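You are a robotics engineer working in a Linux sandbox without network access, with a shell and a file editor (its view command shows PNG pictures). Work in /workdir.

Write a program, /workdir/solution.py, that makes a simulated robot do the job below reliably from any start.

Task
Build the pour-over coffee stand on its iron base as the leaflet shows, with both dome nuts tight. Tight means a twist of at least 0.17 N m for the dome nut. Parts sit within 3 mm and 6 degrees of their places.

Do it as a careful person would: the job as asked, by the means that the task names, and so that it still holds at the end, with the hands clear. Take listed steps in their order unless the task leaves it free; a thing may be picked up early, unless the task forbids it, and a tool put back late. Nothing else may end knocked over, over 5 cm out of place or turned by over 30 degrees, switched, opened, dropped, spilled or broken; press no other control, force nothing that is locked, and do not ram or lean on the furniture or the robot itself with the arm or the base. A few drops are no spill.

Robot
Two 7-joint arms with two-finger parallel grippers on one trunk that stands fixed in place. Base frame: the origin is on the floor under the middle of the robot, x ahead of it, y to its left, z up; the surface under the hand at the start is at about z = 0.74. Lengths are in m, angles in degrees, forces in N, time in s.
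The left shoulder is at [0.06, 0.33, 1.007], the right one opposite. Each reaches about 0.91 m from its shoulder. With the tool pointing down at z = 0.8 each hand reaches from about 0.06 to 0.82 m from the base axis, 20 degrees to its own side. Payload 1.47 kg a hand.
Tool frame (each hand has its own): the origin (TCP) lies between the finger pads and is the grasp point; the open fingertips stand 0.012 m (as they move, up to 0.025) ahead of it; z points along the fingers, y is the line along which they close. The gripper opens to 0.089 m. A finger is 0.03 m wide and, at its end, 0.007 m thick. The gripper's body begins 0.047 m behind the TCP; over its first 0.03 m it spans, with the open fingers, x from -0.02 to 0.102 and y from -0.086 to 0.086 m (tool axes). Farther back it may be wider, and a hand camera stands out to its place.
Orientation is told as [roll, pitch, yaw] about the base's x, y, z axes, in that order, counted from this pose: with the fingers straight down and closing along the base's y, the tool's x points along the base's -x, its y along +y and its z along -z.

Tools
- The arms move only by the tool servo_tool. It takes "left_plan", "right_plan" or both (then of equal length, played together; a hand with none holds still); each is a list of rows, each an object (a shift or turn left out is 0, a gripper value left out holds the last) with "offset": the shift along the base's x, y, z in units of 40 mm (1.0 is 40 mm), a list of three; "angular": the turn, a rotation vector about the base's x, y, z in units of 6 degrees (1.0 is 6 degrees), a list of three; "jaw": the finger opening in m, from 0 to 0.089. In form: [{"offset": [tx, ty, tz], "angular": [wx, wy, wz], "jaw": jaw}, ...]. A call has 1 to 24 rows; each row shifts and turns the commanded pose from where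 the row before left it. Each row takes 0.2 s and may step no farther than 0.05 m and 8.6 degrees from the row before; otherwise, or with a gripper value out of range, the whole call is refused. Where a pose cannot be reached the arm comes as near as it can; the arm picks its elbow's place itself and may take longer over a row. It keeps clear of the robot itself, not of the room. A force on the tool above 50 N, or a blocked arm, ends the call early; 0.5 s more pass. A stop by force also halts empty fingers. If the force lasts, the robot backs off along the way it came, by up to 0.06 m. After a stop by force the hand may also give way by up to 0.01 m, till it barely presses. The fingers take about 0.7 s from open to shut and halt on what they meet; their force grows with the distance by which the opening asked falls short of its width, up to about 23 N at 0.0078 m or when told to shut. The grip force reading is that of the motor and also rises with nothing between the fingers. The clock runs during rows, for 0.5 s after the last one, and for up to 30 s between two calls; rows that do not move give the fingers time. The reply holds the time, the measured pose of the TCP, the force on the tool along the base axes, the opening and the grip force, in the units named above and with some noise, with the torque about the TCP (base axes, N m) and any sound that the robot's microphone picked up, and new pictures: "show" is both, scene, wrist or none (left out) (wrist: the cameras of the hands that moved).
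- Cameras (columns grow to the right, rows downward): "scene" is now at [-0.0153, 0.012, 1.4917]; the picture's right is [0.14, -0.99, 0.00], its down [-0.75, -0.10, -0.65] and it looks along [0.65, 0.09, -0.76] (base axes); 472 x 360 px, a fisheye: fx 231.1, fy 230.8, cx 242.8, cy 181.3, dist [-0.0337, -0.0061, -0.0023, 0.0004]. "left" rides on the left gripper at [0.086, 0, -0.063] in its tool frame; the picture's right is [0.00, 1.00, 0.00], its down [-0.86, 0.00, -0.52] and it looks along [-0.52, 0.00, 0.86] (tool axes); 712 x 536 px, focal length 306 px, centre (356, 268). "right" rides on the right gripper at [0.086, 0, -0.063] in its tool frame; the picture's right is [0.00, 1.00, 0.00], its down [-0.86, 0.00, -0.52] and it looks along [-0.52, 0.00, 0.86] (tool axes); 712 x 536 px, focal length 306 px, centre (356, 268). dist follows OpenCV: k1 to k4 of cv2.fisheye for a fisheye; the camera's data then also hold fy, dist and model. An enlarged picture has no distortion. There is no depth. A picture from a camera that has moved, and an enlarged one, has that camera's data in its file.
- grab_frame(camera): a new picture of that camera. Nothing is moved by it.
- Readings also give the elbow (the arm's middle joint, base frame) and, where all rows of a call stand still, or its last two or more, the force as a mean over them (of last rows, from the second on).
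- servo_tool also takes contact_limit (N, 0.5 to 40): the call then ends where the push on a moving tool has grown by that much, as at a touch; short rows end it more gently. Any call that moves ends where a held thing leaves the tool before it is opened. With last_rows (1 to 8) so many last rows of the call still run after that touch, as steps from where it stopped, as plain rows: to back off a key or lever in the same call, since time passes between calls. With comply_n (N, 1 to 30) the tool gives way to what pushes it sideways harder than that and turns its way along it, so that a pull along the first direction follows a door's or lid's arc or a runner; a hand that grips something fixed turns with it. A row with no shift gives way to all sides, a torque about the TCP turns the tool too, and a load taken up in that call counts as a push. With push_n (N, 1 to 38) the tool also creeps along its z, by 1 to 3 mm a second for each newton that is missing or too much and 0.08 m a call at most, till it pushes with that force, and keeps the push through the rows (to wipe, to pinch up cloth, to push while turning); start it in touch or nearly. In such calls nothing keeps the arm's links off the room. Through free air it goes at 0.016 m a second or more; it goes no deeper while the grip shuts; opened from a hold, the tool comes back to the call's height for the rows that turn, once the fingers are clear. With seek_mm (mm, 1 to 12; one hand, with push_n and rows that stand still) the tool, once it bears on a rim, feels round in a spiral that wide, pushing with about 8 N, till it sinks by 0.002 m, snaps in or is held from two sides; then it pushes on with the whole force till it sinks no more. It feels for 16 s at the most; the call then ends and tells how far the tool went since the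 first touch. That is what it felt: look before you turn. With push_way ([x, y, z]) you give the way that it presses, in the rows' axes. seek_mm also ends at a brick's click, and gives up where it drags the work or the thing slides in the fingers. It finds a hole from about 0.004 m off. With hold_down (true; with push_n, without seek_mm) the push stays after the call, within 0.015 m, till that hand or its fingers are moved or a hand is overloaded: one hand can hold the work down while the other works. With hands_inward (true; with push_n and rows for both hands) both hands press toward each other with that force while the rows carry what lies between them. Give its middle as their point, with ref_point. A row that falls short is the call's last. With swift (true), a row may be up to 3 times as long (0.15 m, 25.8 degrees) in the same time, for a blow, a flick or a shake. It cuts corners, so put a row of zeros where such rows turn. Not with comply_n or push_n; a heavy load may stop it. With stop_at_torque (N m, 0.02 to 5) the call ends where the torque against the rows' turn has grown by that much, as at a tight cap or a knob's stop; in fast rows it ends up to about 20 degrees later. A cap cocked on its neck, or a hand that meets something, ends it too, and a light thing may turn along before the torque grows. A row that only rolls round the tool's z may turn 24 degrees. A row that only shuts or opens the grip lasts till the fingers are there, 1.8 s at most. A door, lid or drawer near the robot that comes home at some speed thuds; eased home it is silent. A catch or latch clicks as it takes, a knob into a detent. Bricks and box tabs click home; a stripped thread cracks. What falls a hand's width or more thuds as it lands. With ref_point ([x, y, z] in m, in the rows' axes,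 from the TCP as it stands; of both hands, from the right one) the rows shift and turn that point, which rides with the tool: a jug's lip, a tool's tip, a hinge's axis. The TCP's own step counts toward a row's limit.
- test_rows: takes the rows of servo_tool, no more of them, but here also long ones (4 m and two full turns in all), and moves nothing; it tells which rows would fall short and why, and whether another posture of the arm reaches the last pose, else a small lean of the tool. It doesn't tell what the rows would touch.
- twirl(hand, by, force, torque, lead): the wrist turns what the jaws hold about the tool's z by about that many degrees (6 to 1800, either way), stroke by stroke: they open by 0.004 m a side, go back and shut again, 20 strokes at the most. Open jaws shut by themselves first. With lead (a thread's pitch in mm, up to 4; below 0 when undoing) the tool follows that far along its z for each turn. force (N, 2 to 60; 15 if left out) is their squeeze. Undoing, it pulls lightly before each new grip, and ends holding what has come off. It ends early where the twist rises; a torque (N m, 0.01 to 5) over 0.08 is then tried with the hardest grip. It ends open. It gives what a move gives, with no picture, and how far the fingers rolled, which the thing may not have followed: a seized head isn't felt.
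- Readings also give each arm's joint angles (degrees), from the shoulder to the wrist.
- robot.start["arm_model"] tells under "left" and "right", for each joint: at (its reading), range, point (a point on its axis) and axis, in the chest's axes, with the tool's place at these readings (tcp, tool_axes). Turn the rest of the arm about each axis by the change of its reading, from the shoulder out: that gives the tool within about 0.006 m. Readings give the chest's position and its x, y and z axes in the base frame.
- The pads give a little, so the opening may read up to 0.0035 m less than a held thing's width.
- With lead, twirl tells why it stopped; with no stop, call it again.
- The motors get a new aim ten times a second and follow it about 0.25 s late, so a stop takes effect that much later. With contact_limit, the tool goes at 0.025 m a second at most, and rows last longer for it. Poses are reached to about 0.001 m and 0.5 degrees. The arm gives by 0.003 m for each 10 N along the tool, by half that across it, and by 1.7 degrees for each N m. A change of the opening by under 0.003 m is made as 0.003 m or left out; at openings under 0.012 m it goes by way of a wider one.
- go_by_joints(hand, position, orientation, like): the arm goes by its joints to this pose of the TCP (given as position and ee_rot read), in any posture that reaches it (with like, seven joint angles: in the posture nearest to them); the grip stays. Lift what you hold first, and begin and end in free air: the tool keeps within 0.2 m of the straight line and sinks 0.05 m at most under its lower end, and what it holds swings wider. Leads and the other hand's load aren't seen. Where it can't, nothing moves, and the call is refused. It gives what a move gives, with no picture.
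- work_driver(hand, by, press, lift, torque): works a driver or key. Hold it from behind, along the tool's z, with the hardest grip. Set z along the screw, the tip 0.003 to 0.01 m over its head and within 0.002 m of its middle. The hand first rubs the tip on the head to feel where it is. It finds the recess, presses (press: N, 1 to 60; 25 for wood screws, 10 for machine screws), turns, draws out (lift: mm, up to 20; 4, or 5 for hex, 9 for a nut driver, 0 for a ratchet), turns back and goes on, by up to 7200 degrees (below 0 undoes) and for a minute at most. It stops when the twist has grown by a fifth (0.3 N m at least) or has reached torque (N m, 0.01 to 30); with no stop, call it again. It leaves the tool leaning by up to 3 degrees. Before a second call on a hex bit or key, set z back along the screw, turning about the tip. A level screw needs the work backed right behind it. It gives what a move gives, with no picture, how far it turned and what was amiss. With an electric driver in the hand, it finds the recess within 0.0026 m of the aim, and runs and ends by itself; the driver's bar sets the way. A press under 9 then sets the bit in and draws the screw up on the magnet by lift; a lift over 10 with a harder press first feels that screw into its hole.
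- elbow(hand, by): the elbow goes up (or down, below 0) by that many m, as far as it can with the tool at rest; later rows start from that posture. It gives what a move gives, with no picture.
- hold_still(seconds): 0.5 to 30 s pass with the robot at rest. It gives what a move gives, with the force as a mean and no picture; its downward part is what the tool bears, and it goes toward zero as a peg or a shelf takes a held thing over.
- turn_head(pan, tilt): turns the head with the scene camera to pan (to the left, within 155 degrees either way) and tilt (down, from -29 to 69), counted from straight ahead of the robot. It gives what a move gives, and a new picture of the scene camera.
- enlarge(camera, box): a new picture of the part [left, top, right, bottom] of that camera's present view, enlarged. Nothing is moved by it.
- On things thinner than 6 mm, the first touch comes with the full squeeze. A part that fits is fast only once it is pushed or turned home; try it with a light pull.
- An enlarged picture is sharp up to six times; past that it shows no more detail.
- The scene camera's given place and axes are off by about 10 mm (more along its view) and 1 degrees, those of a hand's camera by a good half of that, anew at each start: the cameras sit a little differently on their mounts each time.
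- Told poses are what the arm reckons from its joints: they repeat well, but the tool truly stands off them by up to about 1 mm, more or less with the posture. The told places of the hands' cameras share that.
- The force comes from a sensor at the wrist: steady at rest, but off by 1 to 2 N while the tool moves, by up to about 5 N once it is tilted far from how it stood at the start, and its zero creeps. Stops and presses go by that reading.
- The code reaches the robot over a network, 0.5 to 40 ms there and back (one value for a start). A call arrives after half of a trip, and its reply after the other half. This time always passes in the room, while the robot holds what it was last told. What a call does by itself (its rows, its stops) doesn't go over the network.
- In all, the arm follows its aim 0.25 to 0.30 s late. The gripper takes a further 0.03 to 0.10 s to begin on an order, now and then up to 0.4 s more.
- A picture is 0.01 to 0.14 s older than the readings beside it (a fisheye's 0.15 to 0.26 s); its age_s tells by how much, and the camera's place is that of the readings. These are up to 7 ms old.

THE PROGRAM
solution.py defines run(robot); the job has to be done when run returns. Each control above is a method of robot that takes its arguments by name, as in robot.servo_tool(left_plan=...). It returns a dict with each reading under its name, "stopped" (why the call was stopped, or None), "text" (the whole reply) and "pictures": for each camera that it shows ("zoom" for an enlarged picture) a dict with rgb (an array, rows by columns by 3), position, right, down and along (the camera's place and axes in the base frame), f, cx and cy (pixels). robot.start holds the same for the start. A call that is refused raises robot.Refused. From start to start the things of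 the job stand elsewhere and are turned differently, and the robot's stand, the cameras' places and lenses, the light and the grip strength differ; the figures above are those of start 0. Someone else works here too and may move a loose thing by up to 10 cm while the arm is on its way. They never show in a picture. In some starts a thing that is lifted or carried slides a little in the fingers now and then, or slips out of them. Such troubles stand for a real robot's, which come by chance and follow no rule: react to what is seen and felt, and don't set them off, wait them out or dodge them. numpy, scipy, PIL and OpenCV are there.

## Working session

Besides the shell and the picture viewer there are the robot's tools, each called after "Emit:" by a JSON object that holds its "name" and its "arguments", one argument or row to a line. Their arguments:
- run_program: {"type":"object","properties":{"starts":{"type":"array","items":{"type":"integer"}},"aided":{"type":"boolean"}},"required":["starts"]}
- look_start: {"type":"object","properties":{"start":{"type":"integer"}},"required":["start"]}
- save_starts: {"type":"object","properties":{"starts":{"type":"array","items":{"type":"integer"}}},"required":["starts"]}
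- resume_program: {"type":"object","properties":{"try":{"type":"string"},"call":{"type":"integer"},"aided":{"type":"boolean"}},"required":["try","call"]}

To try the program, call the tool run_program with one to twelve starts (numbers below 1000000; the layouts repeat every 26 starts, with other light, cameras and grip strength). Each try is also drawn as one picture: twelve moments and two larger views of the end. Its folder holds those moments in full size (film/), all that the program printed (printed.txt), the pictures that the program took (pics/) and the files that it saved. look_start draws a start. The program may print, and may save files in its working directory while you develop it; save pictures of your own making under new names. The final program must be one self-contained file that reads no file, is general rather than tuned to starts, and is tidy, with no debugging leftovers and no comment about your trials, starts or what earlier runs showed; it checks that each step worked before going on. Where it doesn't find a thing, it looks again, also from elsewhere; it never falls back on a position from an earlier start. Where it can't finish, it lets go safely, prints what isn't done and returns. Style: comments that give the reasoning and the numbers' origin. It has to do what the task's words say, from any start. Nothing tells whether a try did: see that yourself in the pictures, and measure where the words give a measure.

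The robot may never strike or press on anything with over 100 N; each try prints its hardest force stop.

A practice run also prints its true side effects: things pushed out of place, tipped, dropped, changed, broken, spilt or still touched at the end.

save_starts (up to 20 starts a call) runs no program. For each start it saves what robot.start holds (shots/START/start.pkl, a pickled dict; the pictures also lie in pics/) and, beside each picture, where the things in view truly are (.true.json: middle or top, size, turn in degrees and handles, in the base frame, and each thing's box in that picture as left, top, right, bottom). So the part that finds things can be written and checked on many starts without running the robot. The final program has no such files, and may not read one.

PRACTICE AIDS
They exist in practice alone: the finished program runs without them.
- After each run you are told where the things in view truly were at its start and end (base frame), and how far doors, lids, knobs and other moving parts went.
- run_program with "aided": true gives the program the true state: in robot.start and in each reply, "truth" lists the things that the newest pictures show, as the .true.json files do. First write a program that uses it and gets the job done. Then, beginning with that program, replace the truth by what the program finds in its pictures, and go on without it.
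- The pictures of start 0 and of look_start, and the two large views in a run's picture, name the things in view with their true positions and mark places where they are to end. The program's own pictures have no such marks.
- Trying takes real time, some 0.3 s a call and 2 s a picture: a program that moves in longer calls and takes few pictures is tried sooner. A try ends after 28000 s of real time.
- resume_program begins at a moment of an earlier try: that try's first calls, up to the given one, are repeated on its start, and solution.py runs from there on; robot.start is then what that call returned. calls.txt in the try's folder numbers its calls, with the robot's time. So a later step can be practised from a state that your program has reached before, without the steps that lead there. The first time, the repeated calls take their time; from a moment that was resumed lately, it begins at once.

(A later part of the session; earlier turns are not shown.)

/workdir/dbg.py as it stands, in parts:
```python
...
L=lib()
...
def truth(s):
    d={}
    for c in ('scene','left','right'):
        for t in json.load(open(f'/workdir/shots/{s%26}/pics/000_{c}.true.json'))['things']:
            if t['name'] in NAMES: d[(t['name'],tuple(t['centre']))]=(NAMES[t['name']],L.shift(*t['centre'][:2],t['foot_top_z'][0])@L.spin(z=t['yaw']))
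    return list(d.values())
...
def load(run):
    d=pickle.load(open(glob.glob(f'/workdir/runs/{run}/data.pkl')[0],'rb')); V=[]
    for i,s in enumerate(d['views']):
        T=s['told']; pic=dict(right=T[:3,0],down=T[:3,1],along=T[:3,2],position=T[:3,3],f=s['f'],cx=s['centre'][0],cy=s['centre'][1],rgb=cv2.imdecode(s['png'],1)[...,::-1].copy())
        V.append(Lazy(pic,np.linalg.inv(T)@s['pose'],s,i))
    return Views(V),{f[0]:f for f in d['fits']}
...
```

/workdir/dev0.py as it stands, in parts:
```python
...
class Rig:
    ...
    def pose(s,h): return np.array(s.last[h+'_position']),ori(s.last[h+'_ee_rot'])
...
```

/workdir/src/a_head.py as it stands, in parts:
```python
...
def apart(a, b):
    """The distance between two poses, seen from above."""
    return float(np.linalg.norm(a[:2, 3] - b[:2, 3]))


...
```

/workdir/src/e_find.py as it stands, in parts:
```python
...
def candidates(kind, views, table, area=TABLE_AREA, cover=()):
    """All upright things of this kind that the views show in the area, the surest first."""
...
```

Emit:
{"name": "run_program", "arguments": {
  "starts": [3,4,5,6,7,9,11],
  "aided": true
}}

```text
start 3: the program ran to its end; ended at 58 s after 32 calls; force stops 0; side effects: none; picture: runs/006_start3/film.png
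truly, at the start (base frame, m): iron stand base middle [0.665, 0.0, 0.759], turned -90.0 degrees; walnut post middle [0.776, 0.13, 0.814], turned -89.0 degrees; walnut post middle [0.777, 0.07, 0.814], turned -89.0 degrees; glass beaker middle [0.578, 0.195, 0.786], turned 95.0 degrees; brass bridge middle [0.515, -0.002, 0.758], turned -57.0 degrees; teal dripper middle [0.45, -0.16, 0.773], turned 178.0 degrees; mesh filter middle [0.688, -0.184, 0.772], turned -16.0 degrees; dome nut middle [0.456, 0.178, 0.75], turned 22.0 degrees; dome nut middle [0.692, 0.15, 0.75], turned 24.0 degrees; bridge rest middle [0.515, -0.002, 0.747], turned -57.0 degrees; crank grip middle [0.565, -0.288, 0.758], turned -90.0 degrees; crank nut middle [0.645, -0.278, 0.749], turned -90.0 degrees; mill crank middle [0.565, -0.391, 0.751], turned -90.0 degrees; crank spacer middle [0.645, -0.335, 0.744], turned -90.0 degrees; red tape gun middle [0.569, 0.454, 0.769], turned 10.0 degrees; grind setting ring middle [0.645, -0.4, 0.75], turned -90.0 degrees
truly, at the end (base frame, m): iron stand base middle [0.665, 0.0, 0.759], turned -90.0 degrees; walnut post middle [0.776, 0.13, 0.814], turned -89.0 degrees; walnut post middle [0.777, 0.07, 0.814], turned -89.0 degrees; glass beaker middle [0.578, 0.195, 0.786], turned 95.0 degrees; brass bridge middle [0.515, -0.002, 0.758], turned -57.0 degrees; teal dripper middle [0.45, -0.16, 0.773], turned 178.0 degrees; mesh filter middle [0.688, -0.184, 0.772], turned -16.0 degrees; dome nut middle [0.456, 0.178, 0.75], turned 22.0 degrees; dome nut middle [0.692, 0.15, 0.75], turned 24.0 degrees; red tape gun middle [0.569, 0.454, 0.769], turned 10.0 degrees; mill crank middle [0.565, -0.391, 0.751], turned -90.0 degrees; crank grip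 middle [0.565, -0.288, 0.758], turned -90.0 degrees; grind setting ring middle [0.645, -0.4, 0.75], turned -90.0 degrees; brown carton right bottom flap middle [0.44, 0.64, 0.744], turned to -0.0 degrees (shut 90.0, open 0.0); crank nut middle [0.645, -0.278, 0.749], turned -90.0 degrees; ring burr middle [0.56, -0.628, 0.75], turned -90.0 degrees
truly, parts that move: brown carton right bottom flap turns from 90 (shut) to 0 (open) degrees: -0 at the start, -0 to -0 on the way, -0 at the end

start 4: the program ran to its end; ended at 59 s after 32 calls; force stops 0; side effects: none; picture: runs/006_start4/film.png
truly, at the start (base frame, m): iron stand base middle [0.651, 0.101, 0.759], turned -90.0 degrees; walnut post middle [0.76, 0.152, 0.814], turned -82.0 degrees; walnut post middle [0.769, 0.092, 0.814], turned -82.0 degrees; glass beaker middle [0.724, 0.27, 0.786], turned -31.0 degrees; brass bridge middle [0.527, 0.071, 0.758], turned -97.0 degrees; teal dripper middle [0.487, -0.107, 0.773], turned -38.0 degrees; mesh filter middle [0.727, -0.075, 0.772], turned 67.0 degrees; dome nut middle [0.572, 0.278, 0.75], turned -107.0 degrees; dome nut middle [0.531, 0.197, 0.75], turned 9.0 degrees; crank grip middle [0.565, -0.238, 0.758], turned -90.0 degrees; bridge rest middle [0.527, 0.071, 0.747], turned -97.0 degrees; crank nut middle [0.645, -0.228, 0.749], turned -90.0 degrees; mill crank middle [0.565, -0.341, 0.751], turned -90.0 degrees; crank spacer middle [0.645, -0.285, 0.744], turned -90.0 degrees; grind setting ring middle [0.645, -0.35, 0.75], turned -90.0 degrees; spoked bearing ring middle [0.725, -0.248, 0.75], turned -90.0 degrees
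truly, at the end (base frame, m): iron stand base middle [0.651, 0.101, 0.759], turned -90.0 degrees; walnut post middle [0.76, 0.152, 0.814], turned -82.0 degrees; walnut post middle [0.769, 0.092, 0.814], turned -82.0 degrees; glass beaker middle [0.724, 0.27, 0.786], turned -31.0 degrees; brass bridge middle [0.527, 0.071, 0.758], turned -97.0 degrees; teal dripper middle [0.487, -0.107, 0.773], turned -38.0 degrees; mesh filter middle [0.727, -0.075, 0.772], turned 67.0 degrees; dome nut middle [0.572, 0.278, 0.75], turned -107.0 degrees; dome nut middle [0.531, 0.197, 0.75], turned 9.0 degrees; mill crank middle [0.565, -0.341, 0.751], turned -90.0 degrees; red tape gun middle [0.569, 0.504, 0.769], turned 10.0 degrees; crank grip middle [0.565, -0.238, 0.758], turned -90.0 degrees; ring burr middle [0.56, -0.578, 0.75], turned -90.0 degrees; grind setting ring middle [0.645, -0.35, 0.75], turned -90.0 degrees; crank spacer middle [0.645, -0.285, 0.744], turned -90.0 degrees; wooden coffee mill middle [0.71, -0.47, 0.78], turned -90.0 degrees

start 5: the program ran to its end; ended at 57 s after 32 calls; force stops 0; side effects: none; picture: runs/006_start5/film.png
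truly, at the start (base frame, m): iron stand base middle [0.664, -0.065, 0.759], turned -87.0 degrees; walnut post middle [0.766, 0.08, 0.814], turned -92.0 degrees; walnut post middle [0.764, 0.02, 0.814], turned -92.0 degrees; glass beaker middle [0.597, 0.092, 0.786], turned -122.0 degrees; brass bridge middle [0.546, -0.056, 0.758], turned -85.0 degrees; teal dripper middle [0.452, -0.23, 0.773], turned -58.0 degrees; mesh filter middle [0.619, -0.272, 0.772], turned 93.0 degrees; dome nut middle [0.411, 0.019, 0.75], turned 74.0 degrees; dome nut middle [0.503, 0.128, 0.75], turned -67.0 degrees; bridge rest middle [0.546, -0.056, 0.747], turned -85.0 degrees; crank grip middle [0.565, -0.388, 0.758], turned -90.0 degrees; crank nut middle [0.645, -0.378, 0.749], turned -90.0 degrees; crank spacer middle [0.645, -0.435, 0.744], turned -90.0 degrees; mill crank middle [0.565, -0.491, 0.751], turned -90.0 degrees; spoked bearing ring middle [0.725, -0.398, 0.75], turned -90.0 degrees
truly, at the end (base frame, m): iron stand base middle [0.664, -0.065, 0.759], turned -87.0 degrees; walnut post middle [0.766, 0.08, 0.814], turned -92.0 degrees; walnut post middle [0.764, 0.02, 0.814], turned -92.0 degrees; glass beaker middle [0.597, 0.092, 0.786], turned -122.0 degrees; brass bridge middle [0.546, -0.056, 0.758], turned -85.0 degrees; teal dripper middle [0.452, -0.23, 0.773], turned -58.0 degrees; mesh filter middle [0.619, -0.272, 0.772], turned 93.0 degrees; dome nut middle [0.411, 0.019, 0.75], turned 74.0 degrees; dome nut middle [0.503, 0.128, 0.75], turned -67.0 degrees; crank grip middle [0.565, -0.388, 0.758], turned -90.0 degrees; red tape gun middle [0.569, 0.354, 0.769], turned 10.0 degrees; brown carton right bottom flap middle [0.44, 0.54, 0.744],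 turned to -0.0 degrees (shut 90.0, open 0.0); brown carton back bottom flap middle [0.436, 0.57, 0.751], turned to 0.0 degrees (shut 90.0, open 0.0); mill crank middle [0.565, -0.491, 0.751], turned -90.0 degrees; brown carton right wall middle [0.525, 0.54, 0.744], turned to 2.0 degrees (shut 90.0, open 0.0); brown carton back wall middle [0.525, 0.57, 0.751], turned to 178.0 degrees (shut 90.0, open 0.0)
truly, parts that move: brown carton right bottom flap turns from 90 (shut) to 0 (open) degrees: -0 at the start, -0 to -0 on the way, -0 at the end; brown carton back bottom flap turns from 90 (shut) to 0 (open) degrees: 0 at the start, 0 to 0 on the way, 0 at the end; brown carton right wall turns from 90 (shut) to 0 (open) degrees: 2 at the start, 2 to 2 on the way, 2 at the end; brown carton back wall turns from 90 (shut) to 0 (open) degrees: 178 at the start, 178 to 178 on the way, 178 at the end

start 6: the program ran to its end; ended at 58 s after 32 calls; force stops 0; side effects: none; picture: runs/006_start6/film.png
truly, at the start (base frame, m): iron stand base middle [0.665, -0.004, 0.759], turned -84.0 degrees; walnut post middle [0.773, 0.049, 0.814], turned -83.0 degrees; walnut post middle [0.78, -0.011, 0.814], turned -83.0 degrees; glass beaker middle [0.351, 0.043, 0.786], turned 45.0 degrees; brass bridge middle [0.521, -0.012, 0.758], turned -92.0 degrees; teal dripper middle [0.58, -0.193, 0.773], turned 4.0 degrees; mesh filter middle [0.714, -0.225, 0.772], turned -97.0 degrees; dome nut middle [0.714, 0.141, 0.75], turned 79.0 degrees; dome nut middle [0.549, 0.162, 0.75], turned 114.0 degrees; bridge rest middle [0.521, -0.012, 0.747], turned -92.0 degrees; red tape gun middle [0.569, 0.404, 0.769], turned 10.0 degrees; crank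 grip middle [0.565, -0.338, 0.758], turned -90.0 degrees; crank nut middle [0.645, -0.328, 0.749], turned -90.0 degrees; mill crank middle [0.565, -0.441, 0.751], turned -90.0 degrees; crank spacer middle [0.645, -0.385, 0.744], turned -90.0 degrees
truly, at the end (base frame, m): iron stand base middle [0.665, -0.004, 0.759], turned -84.0 degrees; walnut post middle [0.773, 0.049, 0.814], turned -83.0 degrees; walnut post middle [0.78, -0.011, 0.814], turned -83.0 degrees; glass beaker middle [0.351, 0.043, 0.786], turned 45.0 degrees; brass bridge middle [0.521, -0.012, 0.758], turned -92.0 degrees; teal dripper middle [0.58, -0.193, 0.773], turned 4.0 degrees; mesh filter middle [0.714, -0.225, 0.772], turned -97.0 degrees; dome nut middle [0.714, 0.141, 0.75], turned 79.0 degrees; dome nut middle [0.549, 0.162, 0.75], turned 114.0 degrees; red tape gun middle [0.569, 0.404, 0.769], turned 10.0 degrees; crank grip middle [0.565, -0.338, 0.758], turned -90.0 degrees; mill crank middle [0.565, -0.441, 0.751], turned -90.0 degrees; brown carton right bottom flap middle [0.44, 0.59, 0.744], turned to -0.0 degrees (shut 90.0, open 0.0); brown carton back bottom flap middle [0.436, 0.62, 0.751], turned to 0.0 degrees (shut 90.0, open 0.0); brown carton right wall middle [0.525, 0.59, 0.744], turned to 2.0 degrees (shut 90.0, open 0.0); grind setting ring middle [0.645, -0.45, 0.75], turned -90.0 degrees
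truly, parts that move: brown carton right bottom flap turns from 90 (shut) to 0 (open) degrees: -0 at the start, -0 to -0 on the way, -0 at the end; brown carton back bottom flap turns from 90 (shut) to 0 (open) degrees: 0 at the start, 0 to 0 on the way, 0 at the end; brown carton right wall turns from 90 (shut) to 0 (open) degrees: 2 at the start, 2 to 2 on the way, 2 at the end; brown carton back wall turns from 90 (shut) to 0 (open) degrees: 178 at the start, 178 to 178 on the way, 178 at the end

start 7: the program ran to its end; ended at 57 s after 32 calls; force stops 0; side effects: none; picture: runs/006_start7/film.png
truly, at the start (base frame, m): iron stand base middle [0.663, 0.022, 0.759], turned -86.0 degrees; walnut post middle [0.763, 0.017, 0.814], turned -90.0 degrees; walnut post middle [0.763, -0.043, 0.814], turned -90.0 degrees; glass beaker middle [0.491, 0.196, 0.786], turned -43.0 degrees; brass bridge middle [0.553, 0.031, 0.758], turned -89.0 degrees; teal dripper middle [0.609, -0.163, 0.773], turned -144.0 degrees; mesh filter middle [0.751, -0.197, 0.772], turned -102.0 degrees; dome nut middle [0.449, 0.073, 0.75], turned -108.0 degrees; dome nut middle [0.393, 0.169, 0.75], turned -114.0 degrees; crank grip middle [0.565, -0.288, 0.758], turned -90.0 degrees; bridge rest middle [0.553, 0.031, 0.747], turned -89.0 degrees; crank nut middle [0.645, -0.278, 0.749], turned -90.0 degrees; mill crank middle [0.565, -0.391, 0.751], turned -90.0 degrees; crank spacer middle [0.645, -0.335, 0.744], turned -90.0 degrees; red tape gun middle [0.569, 0.454, 0.769], turned 10.0 degrees; grind setting ring middle [0.645, -0.4, 0.75], turned -90.0 degrees
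truly, at the end (base frame, m): iron stand base middle [0.663, 0.022, 0.759], turned -86.0 degrees; walnut post middle [0.763, 0.017, 0.814], turned -90.0 degrees; walnut post middle [0.763, -0.043, 0.814], turned -90.0 degrees; glass beaker middle [0.491, 0.196, 0.786], turned -43.0 degrees; brass bridge middle [0.553, 0.031, 0.758], turned -89.0 degrees; teal dripper middle [0.609, -0.163, 0.773], turned -144.0 degrees; mesh filter middle [0.751, -0.197, 0.772], turned -102.0 degrees; dome nut middle [0.449, 0.073, 0.75], turned -108.0 degrees; dome nut middle [0.393, 0.169, 0.75], turned -114.0 degrees; red tape gun middle [0.569, 0.454, 0.769], turned 10.0 degrees; mill crank middle [0.565, -0.391, 0.751], turned -90.0 degrees; crank grip middle [0.565, -0.288, 0.758], turned -90.0 degrees; grind setting ring middle [0.645, -0.4, 0.75], turned -90.0 degrees; crank spacer middle [0.645, -0.335, 0.744], turned -90.0 degrees; brown carton right bottom flap middle [0.44, 0.64, 0.744], turned to -0.0 degrees (shut 90.0, open 0.0); crank nut middle [0.645, -0.278, 0.749], turned -90.0 degrees
truly, parts that move: brown carton right bottom flap turns from 90 (shut) to 0 (open) degrees: -0 at the start, -0 to -0 on the way, -0 at the end

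start 9: the program ran to its end; ended at 58 s after 32 calls; force stops 0; side effects: none; picture: runs/006_start9/film.png
truly, at the start (base frame, m): iron stand base middle [0.667, 0.114, 0.759], turned -94.0 degrees; walnut post middle [0.774, 0.221, 0.814], turned -91.0 degrees; walnut post middle [0.773, 0.161, 0.814], turned -91.0 degrees; glass beaker middle [0.7, 0.351, 0.786], turned -79.0 degrees; brass bridge middle [0.515, 0.138, 0.758], turned -94.0 degrees; teal dripper middle [0.493, -0.055, 0.773], turned 125.0 degrees; mesh filter middle [0.714, -0.085, 0.772], turned -112.0 degrees; dome nut middle [0.633, 0.253, 0.75], turned -55.0 degrees; dome nut middle [0.419, 0.17, 0.75], turned -53.0 degrees; crank grip middle [0.565, -0.188, 0.758], turned -90.0 degrees; crank nut middle [0.645, -0.178, 0.749], turned -90.0 degrees; mill crank middle [0.565, -0.291, 0.751], turned -90.0 degrees; crank spacer middle [0.645, -0.235, 0.744], turned -90.0 degrees; bridge rest middle [0.515, 0.138, 0.747], turned -94.0 degrees; grind setting ring middle [0.645, -0.3, 0.75], turned -90.0 degrees; spoked bearing ring middle [0.725, -0.198, 0.75], turned -90.0 degrees
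truly, at the end (base frame, m): iron stand base middle [0.667, 0.114, 0.759], turned -94.0 degrees; walnut post middle [0.774, 0.221, 0.814], turned -91.0 degrees; walnut post middle [0.773, 0.161, 0.814], turned -91.0 degrees; glass beaker middle [0.7, 0.351, 0.786], turned -79.0 degrees; brass bridge middle [0.515, 0.138, 0.758], turned -94.0 degrees; teal dripper middle [0.493, -0.055, 0.773], turned 125.0 degrees; mesh filter middle [0.714, -0.085, 0.772], turned -112.0 degrees; dome nut middle [0.633, 0.253, 0.75], turned -55.0 degrees; dome nut middle [0.419, 0.17, 0.75], turned -53.0 degrees; mill crank middle [0.565, -0.291, 0.751], turned -90.0 degrees; ring burr middle [0.56, -0.528, 0.75], turned -90.0 degrees; red tape gun middle [0.569, 0.554, 0.769], turned 10.0 degrees; grind setting ring middle [0.645, -0.3, 0.75], turned -90.0 degrees; crank grip middle [0.565, -0.188, 0.758], turned -90.0 degrees; wooden coffee mill middle [0.71, -0.42, 0.78], turned -90.0 degrees; grounds drawer middle [0.597, -0.625, 0.762], turned -90.0 degrees

start 11: the program ran to its end; ended at 58 s after 32 calls; force stops 0; side effects: none; picture: runs/006_start11/film.png
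truly, at the start (base frame, m): iron stand base middle [0.657, -0.051, 0.759], turned 86.0 degrees; walnut post middle [0.773, -0.002, 0.814], turned -95.0 degrees; walnut post middle [0.768, -0.062, 0.814], turned -95.0 degrees; glass beaker middle [0.705, 0.121, 0.786], turned 126.0 degrees; brass bridge middle [0.536, -0.107, 0.758], turned -82.0 degrees; teal dripper middle [0.526, -0.285, 0.773], turned -166.0 degrees; mesh filter middle [0.722, -0.226, 0.772], turned -104.0 degrees; dome nut middle [0.443, -0.024, 0.75], turned 47.0 degrees; dome nut middle [0.472, 0.128, 0.75], turned -30.0 degrees; bridge rest middle [0.536, -0.107, 0.747], turned -82.0 degrees; red tape gun middle [0.569, 0.354, 0.769], turned 10.0 degrees; crank grip middle [0.565, -0.388, 0.758], turned -90.0 degrees; crank nut middle [0.645, -0.378, 0.749], turned -90.0 degrees; crank spacer middle [0.645, -0.435, 0.744], turned -90.0 degrees; post holder middle [0.771, -0.032, 0.756], turned -95.0 degrees; mill crank middle [0.565, -0.491, 0.751], turned -90.0 degrees
truly, at the end (base frame, m): iron stand base middle [0.657, -0.051, 0.759], turned 86.0 degrees; walnut post middle [0.773, -0.002, 0.814], turned -95.0 degrees; walnut post middle [0.768, -0.062, 0.814], turned -95.0 degrees; glass beaker middle [0.705, 0.121, 0.786], turned 126.0 degrees; brass bridge middle [0.536, -0.107, 0.758], turned -82.0 degrees; teal dripper middle [0.526, -0.285, 0.773], turned -166.0 degrees; mesh filter middle [0.722, -0.226, 0.772], turned -104.0 degrees; dome nut middle [0.443, -0.024, 0.75], turned 47.0 degrees; dome nut middle [0.472, 0.128, 0.75], turned -30.0 degrees; crank grip middle [0.565, -0.388, 0.758], turned -90.0 degrees; red tape gun middle [0.569, 0.354, 0.769], turned 10.0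 degrees; brown carton right bottom flap middle [0.44, 0.54, 0.744], turned to -0.0 degrees (shut 90.0, open 0.0); brown carton back bottom flap middle [0.436, 0.57, 0.751], turned to 0.0 degrees (shut 90.0, open 0.0); mill crank middle [0.565, -0.491, 0.751], turned -90.0 degrees; brown carton right wall middle [0.525, 0.54, 0.744], turned to 2.0 degrees (shut 90.0, open 0.0); brown carton back wall middle [0.525, 0.57, 0.751], turned to 178.0 degrees (shut 90.0, open 0.0)
truly, parts that move: brown carton right top flap turns from 90 (shut) to 0 (open) degrees: -0 at the start, -0 to -0 on the way, -0 at the end; brown carton right bottom flap turns from 90 (shut) to 0 (open) degrees: -0 at the start, -0 to -0 on the way, -0 at the end; brown carton back bottom flap turns from 90 (shut) to 0 (open) degrees: 0 at the start, 0 to 0 on the way, 0 at the end; brown carton right wall turns from 90 (shut) to 0 (open) degrees: 2 at the start, 2 to 2 on the way, 2 at the end; brown carton back wall turns from 90 (shut) to 0 (open) degrees: 178 at the start, 178 to 178 on the way, 178 at the end
```

```bash
cd /workdir
cut -c1-200 runs/006_start3/log.txt; grep -h -E '^(left|right) |Trace' runs/006_*/log.txt; cat > tmp/t2.py <<'E'
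import sys,time; sys.path.insert(0,'.')
from dbg import *
for s in map(int,sys.argv[1:]):
    V,F=load(f'006_start{s}'); V=V[:]; tr=truth(s); print('start',s)
    for kind in L.KINDS:
        t=time.time(); c=L.candidates(kind,V,0.74); out=[]
        for f in c[:4]:
            d=min(L.apart(f.pose,T) for n,T in tr if n==kind)
            out.append(('*%.1f:'%(d*1e3) if d<0.006 else '(%.2f %.2f)'%tuple(f.pose[:2,3]))+'%.2f'%f.support)
        print('  ',kind,' '.join(out),'%.1fs'%(time.time()-t))
E
python3 tmp/t2.py 3 4 5 6 7 9 11
```

```text
1 t2 R dev<run  [436.6, -353.5, 1032.9] F [-0.1, 0.2, 0.3] T [-0.03, -0.02, 0.0] jaw 88.7/0 q [66, -39, -53, 123, -30, 83, -155]  
2 t5 L survey<dev  [520.1, 79.4, 1000.6] F [0.5, 0.1, 0.0] T [-0.02, 0.07, 0.0] jaw 88.7/0 q [39, 9, -12, 99, 2, 70, -153]  
4 t9 L survey<dev  [619.7, 220.2, 980.3] F [0.3, 0.0, 0.2] T [-0.02, 0.04, 0.0] jaw 88.7/0 q [25, 19, -16, 89, 6, 71, -172]  
6 t12 L survey<dev  [619.8, 60.3, 980.5] F [0.0, 0.3, 0.3] T [-0.05, 0.0, 0.0] jaw 88.7/0 q [42, 32, -25, 72, 13, 77, -72]  
8 t16 L survey<dev  [619.6, 159.9, 980.2] F [0.4, 0.3, -0.1] T [-0.04, 0.06, 0.0] jaw 88.7/0 q [51, 28, -45, 85, 20, 74, 4]  
10 t19 L survey<dev  [730.3, 19.5, 979.8] F [0.6, 0.2, 0.1] T [-0.02, 0.1, -0.02] jaw 88.7/0 q [61, 42, -46, 81, 20, 35, 18]  
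12 t22 L survey<dev  [720.5, 220.0, 980.1] F [0.3, -0.2, 0.0] T [0.03, 0.03, 0.01] jaw 88.7/0 q [51, 24, -45, 105, 23, 23, -4]  
14 t26 L survey<dev  [520.4, 139.8, 1019.8] F [0.3, 0.3, 0.1] T [-0.04, 0.05, -0.01] jaw 88.7/0 q [84, -19, -53, 127, -38, 48, 51]  
16 t29 L survey<dev  [420.3, 399.5, 1049.7] F [0.5, 0.4, 0.0] T [-0.06, 0.07, 0.0] jaw 88.7/0 q [66, -47, -53, 122, -36, 90, 23]  
left [ 5.71  3.25 -5.35]
17 t33 R survey<dev  [520.5, -80.0, 1000.0] F [-0.2, 0.1, 0.2] T [-0.03, -0.02, 0.0] jaw 88.7/0 q [85, 19, -65, 99, 18, 73, -164]  
19 t36 R survey<dev  [619.7, -220.1, 979.8] F [0.1, 0.0, 0.0] T [-0.01, 0.0, 0.0] jaw 88.7/0 q [33, 21, -27, 90, 10, 71, -175]  
21 t40 R survey<dev  [620.2, -60.4, 979.1] F [-0.1, 0.1, -0.1] T [-0.02, -0.03, 0.0] jaw 88.7/0 q [48, 34, -34, 72, 19, 78, -74]  
23 t43 R survey<dev  [619.8, -160.2, 979.4] F [-0.1, -0.1, -0.1] T [0.01, -0.03, 0.01] jaw 88.7/0 q [57, 32, -54, 84, 26, 76, 0]  
25 t47 R survey<dev  [730.5, -19.9, 979.3] F [-0.2, 0.0, -0.9] T [-0.02, -0.1, 0.02] jaw 88.7/0 q [65, 46, -54, 80, 30, 37, 13]  
27 t50 R survey<dev  [720.8, -220.1, 979.1] F [0.1, 0.2, -0.9] T [-0.05, -0.07, 0.0] jaw 88.7/0 q [58, 29, -54, 104, 34, 25, -11]  
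29 t54 R survey<dev  [520.0, -139.7, 1019.0] F [0.2, 0.1, -0.7] T [-0.02, -0.01, 0.0] jaw 88.7/0 q [135, 29, -116, 128, 25, 42, 5]  
31 t56 R survey<dev  [419.8, -400.0, 1048.9] F [-0.2, 0.1, 0.0] T [-0.03, -0.03, 0.01] jaw 88.7/0 q [132, 25, -150, 124, 12, 78, -23]  
right [-1.88 -1.88 13.69]
real 37.42766308784485
left [ -1.22  -9.09 -16.29]
right [  0.1    3.75 -14.23]
left [ 5.71  3.25 -5.35]
right [-1.88 -1.88 13.69]
left [  4.83  -0.06 -10.2 ]
right [ 4.79 -0.45  2.56]
left [3.43 3.86 1.24]
right [ 4.28 -5.85 -6.55]
left [-1.45 -4.18 -5.28]
right [ -5.84   3.36 -18.09]
left [-0.58 -6.35  1.84]
right [-0.78  2.72  2.95]
left [ 1.3   0.82 -3.25]
right [ 7.71 -2.55  8.06]
start 3
   base (0.17 -0.24)0.40 (0.17 0.21)0.37 (0.17 -0.11)0.36 (0.66 0.02)0.35 3.8s
   post *0.5:0.76 *0.3:0.76 (0.84 -0.02)0.25 (0.73 -0.36)0.25 0.9s
   beaker *0.7:0.80 (0.45 -0.16)0.48 (0.64 -0.04)0.32 (0.64 0.05)0.28 0.5s
   bridge *0.3:0.92 (0.46 0.43)0.32 (0.66 0.48)0.29 (0.74 -0.41)0.24 1.7s
   nut *1.1:1.00 *1.1:0.96 (0.72 0.43)0.70 (0.64 -0.28)0.66 0.4s
   dripper *0.8:0.87 (0.69 -0.18)0.48 (0.51 0.45)0.16 (0.24 0.32)0.14 0.8s
   filter *0.6:0.80 (0.45 -0.16)0.32 (0.85 -0.06)0.20 (0.73 -0.43)0.17 0.8s
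start 4
   base (0.17 -0.22)0.39 (0.17 0.21)0.35 (0.17 -0.30)0.34 (0.17 -0.12)0.31 3.7s
   post *0.4:0.80 *1.4:0.73 (0.23 0.37)0.32 (0.84 0.04)0.24 0.9s
   beaker (0.49 -0.11)0.35 (0.72 -0.08)0.34 (0.20 0.36)0.30 (0.63 0.06)0.26 0.5s
   bridge *0.9:0.81 (0.50 -0.18)0.28 (0.77 0.14)0.24 (0.34 -0.18)0.23 1.5s
   nut *0.8:0.95 *0.6:0.84 (0.65 -0.23)0.72 (0.65 0.18)0.60 0.3s
   dripper *0.6:0.92 (0.73 -0.07)0.48 (0.52 0.38)0.14 (0.66 -0.34)0.11 0.7s
   filter *0.6:0.72 (0.48 -0.11)0.37 (0.87 0.01)0.24 (0.71 -0.33)0.17 0.6s
start 5
   base *1.2:0.98 (0.17 -0.10)0.35 (0.17 -0.30)0.34 (0.17 0.22)0.28 3.5s
   post *0.7:0.77 *0.4:0.77 (0.83 -0.17)0.25 (0.83 -0.25)0.20 0.8s
   beaker *0.5:0.71 (0.45 -0.24)0.40 (0.52 0.37)0.40 (0.62 -0.27)0.36 0.5s
   bridge *1.1:0.88 (0.38 -0.29)0.38 (0.62 0.35)0.27 (0.67 0.38)0.26 1.3s
   nut *0.5:1.00 *0.3:0.89 (0.65 -0.38)0.84 (0.72 0.33)0.60 0.3s
   dripper *0.9:0.92 (0.62 -0.27)0.43 (0.24 0.32)0.15 (0.24 -0.32)0.15 0.7s
   filter *1.2:0.62 (0.45 -0.23)0.43 (0.86 -0.20)0.22 (0.86 -0.04)0.19 0.7s
start 6
   base (0.66 0.01)0.40 (0.17 0.14)0.38 (0.17 0.28)0.24 (0.17 -0.31)0.21 3.6s
   post *0.8:0.74 *0.6:0.74 (0.85 -0.03)0.27 (0.85 -0.13)0.24 0.7s
   beaker (0.59 -0.20)0.39 (0.70 -0.23)0.33 (0.66 -0.41)0.28 (0.51 0.31)0.28 0.5s
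   bridge *0.7:0.69 (0.74 -0.44)0.28 (0.46 0.38)0.25 (0.54 0.38)0.22 1.4s
   nut (0.64 -0.33)0.90 *1.0:0.78 *1.2:0.76 (0.72 0.38)0.62 0.3s
   dripper *0.9:0.96 (0.71 -0.22)0.56 (0.65 -0.42)0.14 (0.53 0.42)0.12 0.7s
   filter *0.6:0.75 (0.58 -0.19)0.40 (0.70 -0.43)0.18 (0.87 -0.10)0.15 0.6s
start 7
   base (0.17 0.20)0.42 (0.17 0.02)0.38 (0.17 -0.30)0.32 (0.17 -0.12)0.32 3.2s
   post *0.3:0.76 *0.4:0.74 (0.84 -0.01)0.28 (0.82 -0.01)0.28 0.7s
   beaker *0.4:0.74 (0.61 -0.17)0.49 (0.64 0.05)0.28 (0.53 0.36)0.27 0.5s
   bridge *0.7:0.97 (0.46 0.44)0.30 (0.55 0.43)0.28 (0.73 -0.39)0.21 1.5s
   nut *1.1:0.96 *0.8:0.82 (0.64 -0.28)0.75 (0.72 0.43)0.69 0.4s
   dripper *0.8:0.94 (0.75 -0.20)0.32 (0.65 0.03)0.16 (0.67 -0.43)0.15 0.7s
   filter *1.4:0.74 (0.61 -0.16)0.33 (0.87 0.12)0.22 (0.73 -0.43)0.19 0.6s
start 9
   base (0.17 0.01)0.38 (0.17 0.22)0.36 (0.18 -0.30)0.34 (0.17 -0.22)0.32 3.3s
   post *0.2:0.80 (0.77 0.18)0.60 (0.23 0.38)0.33 (0.84 -0.03)0.28 0.7s
   beaker *2.5:0.64 (0.50 -0.05)0.53 (0.72 -0.09)0.42 (0.66 0.11)0.33 0.5s
   bridge *0.9:0.84 (0.74 -0.29)0.24 (0.49 -0.14)0.22 (0.75 0.21)0.21 1.4s
   nut *0.4:1.00 *1.5:0.86 (0.67 0.19)0.58 (0.67 0.04)0.47 0.3s
   dripper *1.4:0.82 (0.71 -0.08)0.54 (0.70 -0.41)0.22 (0.86 -0.30)0.13 0.7s
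   filter *0.9:0.76 (0.49 -0.05)0.44 (0.86 0.05)0.20 (0.21 0.35)0.14 0.7s
start 11
   base (0.17 0.06)0.33 (0.17 0.22)0.32 (0.18 -0.29)0.25 (0.18 -0.21)0.23 3.7s
   post *0.8:0.82 (0.77 -0.05)0.55 (0.30 0.46)0.44 (0.84 -0.12)0.24 0.9s
   beaker *0.8:0.74 (0.52 -0.28)0.46 (0.22 0.35)0.43 (0.71 -0.23)0.37 0.5s
   bridge *1.6:0.82 (0.51 0.33)0.28 (0.46 -0.35)0.26 (0.67 0.38)0.23 1.7s
   nut *0.7:1.00 (0.65 -0.38)0.90 *1.3:0.81 (0.72 0.33)0.69 0.4s
   dripper *1.6:0.97 (0.72 -0.23)0.56 (0.24 0.32)0.18 (0.23 0.10)0.14 0.8s
   filter *1.5:0.76 (0.53 -0.28)0.37 (0.87 -0.15)0.23 (0.72 -0.38)0.13 0.8s
```

```bash
cd /workdir && ls && cat build.sh && wc -l src/*.py
```

```text
__pycache__
ba.py
build.sh
dbg.py
dev0.py
geo.py
mont.py
pics
runs
shots
solution.py
src
start0
tmp
#!/bin/bash
cd /workdir
cat src/[a-y]_*.py > solution.py
if [ "$1" = dev ]; then cat src/z_dev.py >> solution.py; [ -n "$2" ] && cat "$2" >> solution.py; fi
python3 -m py_compile solution.py && wc -l solution.py
   72 src/a_head.py
   94 src/b_shapes.py
  258 src/c_vision.py
  127 src/d_arm.py
   98 src/e_find.py
   61 src/z_dev.py
  710 total
```

```bash
cd /workdir && cat src/a_head.py src/b_shapes.py
```

```text
"""Build the pour-over coffee stand: posts, beaker, bridge, dome nuts, dripper, filter.

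The parts are found by fitting their outlines to the hand cameras' pictures. A held part is
measured again in the hand, by the camera that also sees its seat, so that the errors of camera
and arm cancel and a part that slid in the fingers is still set down right.
Lengths are in m and angles in degrees. A pose is a 4 x 4 matrix in the base frame.
"""
import copy
import itertools
import math
import re
from collections import namedtuple

import cv2
import numpy as np
from scipy import ndimage
from scipy.optimize import least_squares
from scipy.spatial.transform import Rotation

MM = 0.001
UP = np.array([0.0, 0.0, 1.0])


class Trouble(Exception):
    """A step did not work out; the text says what was seen or felt."""


# ---------------------------------------------------------------- poses

def shift(x=0.0, y=0.0, z=0.0):
    pose = np.eye(4)
    pose[:3, 3] = x, y, z
    return pose


def spin(x=0.0, y=0.0, z=0.0):
    """The turn by a rotation vector in degrees."""
    pose = np.eye(4)
    pose[:3, :3] = Rotation.from_rotvec([x, y, z], degrees=True).as_matrix()
    return pose


def apply(pose, points):
    return np.asarray(points) @ pose[:3, :3].T + pose[:3, 3]


def inverse(pose):
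    return np.linalg.inv(pose)


def turn_between(a, b):
    """The rotation vector (base axes, degrees) that takes pose a's axes to pose b's."""
    return Rotation.from_matrix(b[:3, :3] @ a[:3, :3].T).as_rotvec(degrees=True)


def heading(vector):
    return math.degrees(math.atan2(vector[1], vector[0]))


def lean(pose):
    """The angle between the pose's z and the vertical."""
    return math.degrees(math.acos(np.clip(pose[2, 2], -1, 1)))


def apart(a, b):
    """The distance between two poses, seen from above."""
    return float(np.linalg.norm(a[:2, 3] - b[:2, 3]))


def wrap(angle, period=360):
    return (angle + period / 2) % period - period / 2


# ---------------------------------------------------------------- the parts' shapes
# Sizes are in mm, measured on the parts from several calibrated views. A shape is a list of
# convex pieces; its origin lies in the middle of its underside, with z up.
# A cue weighs the relative steps of red, green and blue from outside to inside of an outline;
# relative steps do not depend on the light's brightness or the camera's colour cast.
BRASS = (1.0, 0.0, -1.0)     # more saturated than the wooden table
GOLD = (1.2, 0.0, -0.4)      # a bright brass rim against dark iron or shadow
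DARK = (-0.6, -0.3, 0.0)     # iron and black plastic
WALNUT = (0.0, -0.6, -0.3)   # short of green and blue beside wood, iron and brass alike
GREEN = (-1.5, 1.5, 0.0)     # glaze
GLASS = (-4.0, 3.0, 1.0)     # only a tint, hence the high gain
LIGHT = (0.8, 0.0, 0.0)      # a pale floor or wall inside a dark rim

# A solid piece hides the outlines of its fellows. A mark is a line drawn on the part; with a
# window, it shows only where it is seen through that opening.
Piece = namedtuple('Piece', 'corners cue solid window')


def block(half_x, half_y, z0, z1, x=0.0, y=0.0):
    return MM * np.array(list(itertools.product(
        (x - half_x, x + half_x), (y - half_y, y + half_y), {z0, z1})))


def lathe(*profile):
    """The corners of a round body with these (radius, height) pairs."""
    a = np.linspace(0, 2 * np.pi, 48, endpoint=False)
    return MM * np.vstack([np.c_[r * np.cos(a), r * np.sin(a), np.full(len(a), z)]
                           for r, z in profile])


def solid(corners, cue=None):
    return Piece(corners, cue, True, None)


def mark(corners, cue, sign=1, window=None):
    return Piece(corners, tuple(sign * c for c in cue), False, window)


SOCKET_X, SOCKET_TOP, PLATE_TOP = 76 * MM, 38 * MM, 14 * MM
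POST_WOOD, POST_TOP = 112 * MM, 132 * MM
BRIDGE_THICK = 8 * MM

SHAPES = {
    'base': [solid(np.vstack([block(98, 50, 2, 12), block(96.5, 48.5, 0, 14)]), DARK)]
    + [piece for x in (-76, 76) for piece in (
        solid(block(11.35, 11.35, 14, 38, x)),
        mark(block(11.35, 11.35, 38, 38, x), GOLD),
        mark(block(8.35, 8.35, 38, 38, x), GOLD, -1))]
    + [mark(lathe((33.6, 20)), GOLD), mark(lathe((31, 20)), GOLD, -1)],
    'post': [solid(block(7.9, 7.9, 0, 111.8), WALNUT),
             solid(lathe((2.9, 112), (2.9, 130.5), (1.9, 132))),
             mark(lathe((2.9, 112), (2.9, 130.5), (1.9, 132)), BRASS)],
    'beaker': [solid(lathe((29, 0), (30, 2), (30, 92)), GLASS)],
    'bridge': [solid(block(87.9, 10.9, 0.1, 7.9), BRASS),
               solid(lathe((34, 0), (35, 1), (35, 7), (34, 8)), BRASS)],
    'nut': [solid(lathe((12.2, 0), (12.2, 12.5)), BRASS),
            solid(lathe((10.2, 12.5), (9.4, 15.4), (7.2, 18.4), (3.9, 20.3), (0, 21)), BRASS)],
    # Both cones mirror the table, so their rims and floors are the lines to go by.
    'dripper': [solid(lathe((28.2, 16), (46, 65.4))), solid(lathe((33, 10.5), (33, 13.5))),
                solid(lathe((24.5, 0), (24.5, 10))),
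                mark(lathe((46.1, 65.4)), GREEN), mark(lathe((42.6, 66.3)), LIGHT, -1),
                mark(lathe((23.2, 16.5)), LIGHT, window=lathe((42, 66.3)))],
    'filter': [solid(lathe((19.5, 0), (45.4, 64))), mark(lathe((43, 58), (45.4, 64)), DARK),
               mark(lathe((42.5, 64)), LIGHT, window=lathe((40.3, 58))),
               mark(lathe((40.3, 58)), LIGHT, window=lathe((42.5, 64)))],
}

OPEN = 0.089


def tip_ahead(opening):
    """How far the fingertips stand ahead of the TCP: they swing on 55 mm links."""
    return math.sqrt(0.055 ** 2 - (opening / 2 - 0.009) ** 2) - 0.030


def finger_blocks(opening, sizes=((16, 7, 0, 16), (16, 13, 16, 42), (19, 24, 42, 55), (20, 41, 55, 85))):
    """Both fingers in the tool frame, from the tip to the knuckle.

    Each block has a half width, a thickness, and how far behind the tip it begins and ends.
    """
    half, tip = opening / 2 / MM, tip_ahead(opening) / MM
    return [block(width, thick / 2, tip - back, tip - front, y=side * (half + thick / 2))
            for side in (-1, 1) for width, thick, front, back in sizes]


def hand_points(opening):
    """Points at most 12 mm apart all over the fingers, the gripper's body, camera and wrist."""
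    blocks = finger_blocks(opening) + [block(38, 58, -160, -77), block(43, 25, -105, -47, x=63),
                                       block(50, 50, -230, -160)]
    return np.vstack([list(itertools.product(*(np.linspace(a, b, int((b - a) / 0.012) + 2)
                                                for a, b in zip(box.min(0), box.max(0)))))
                      for box in blocks])
```

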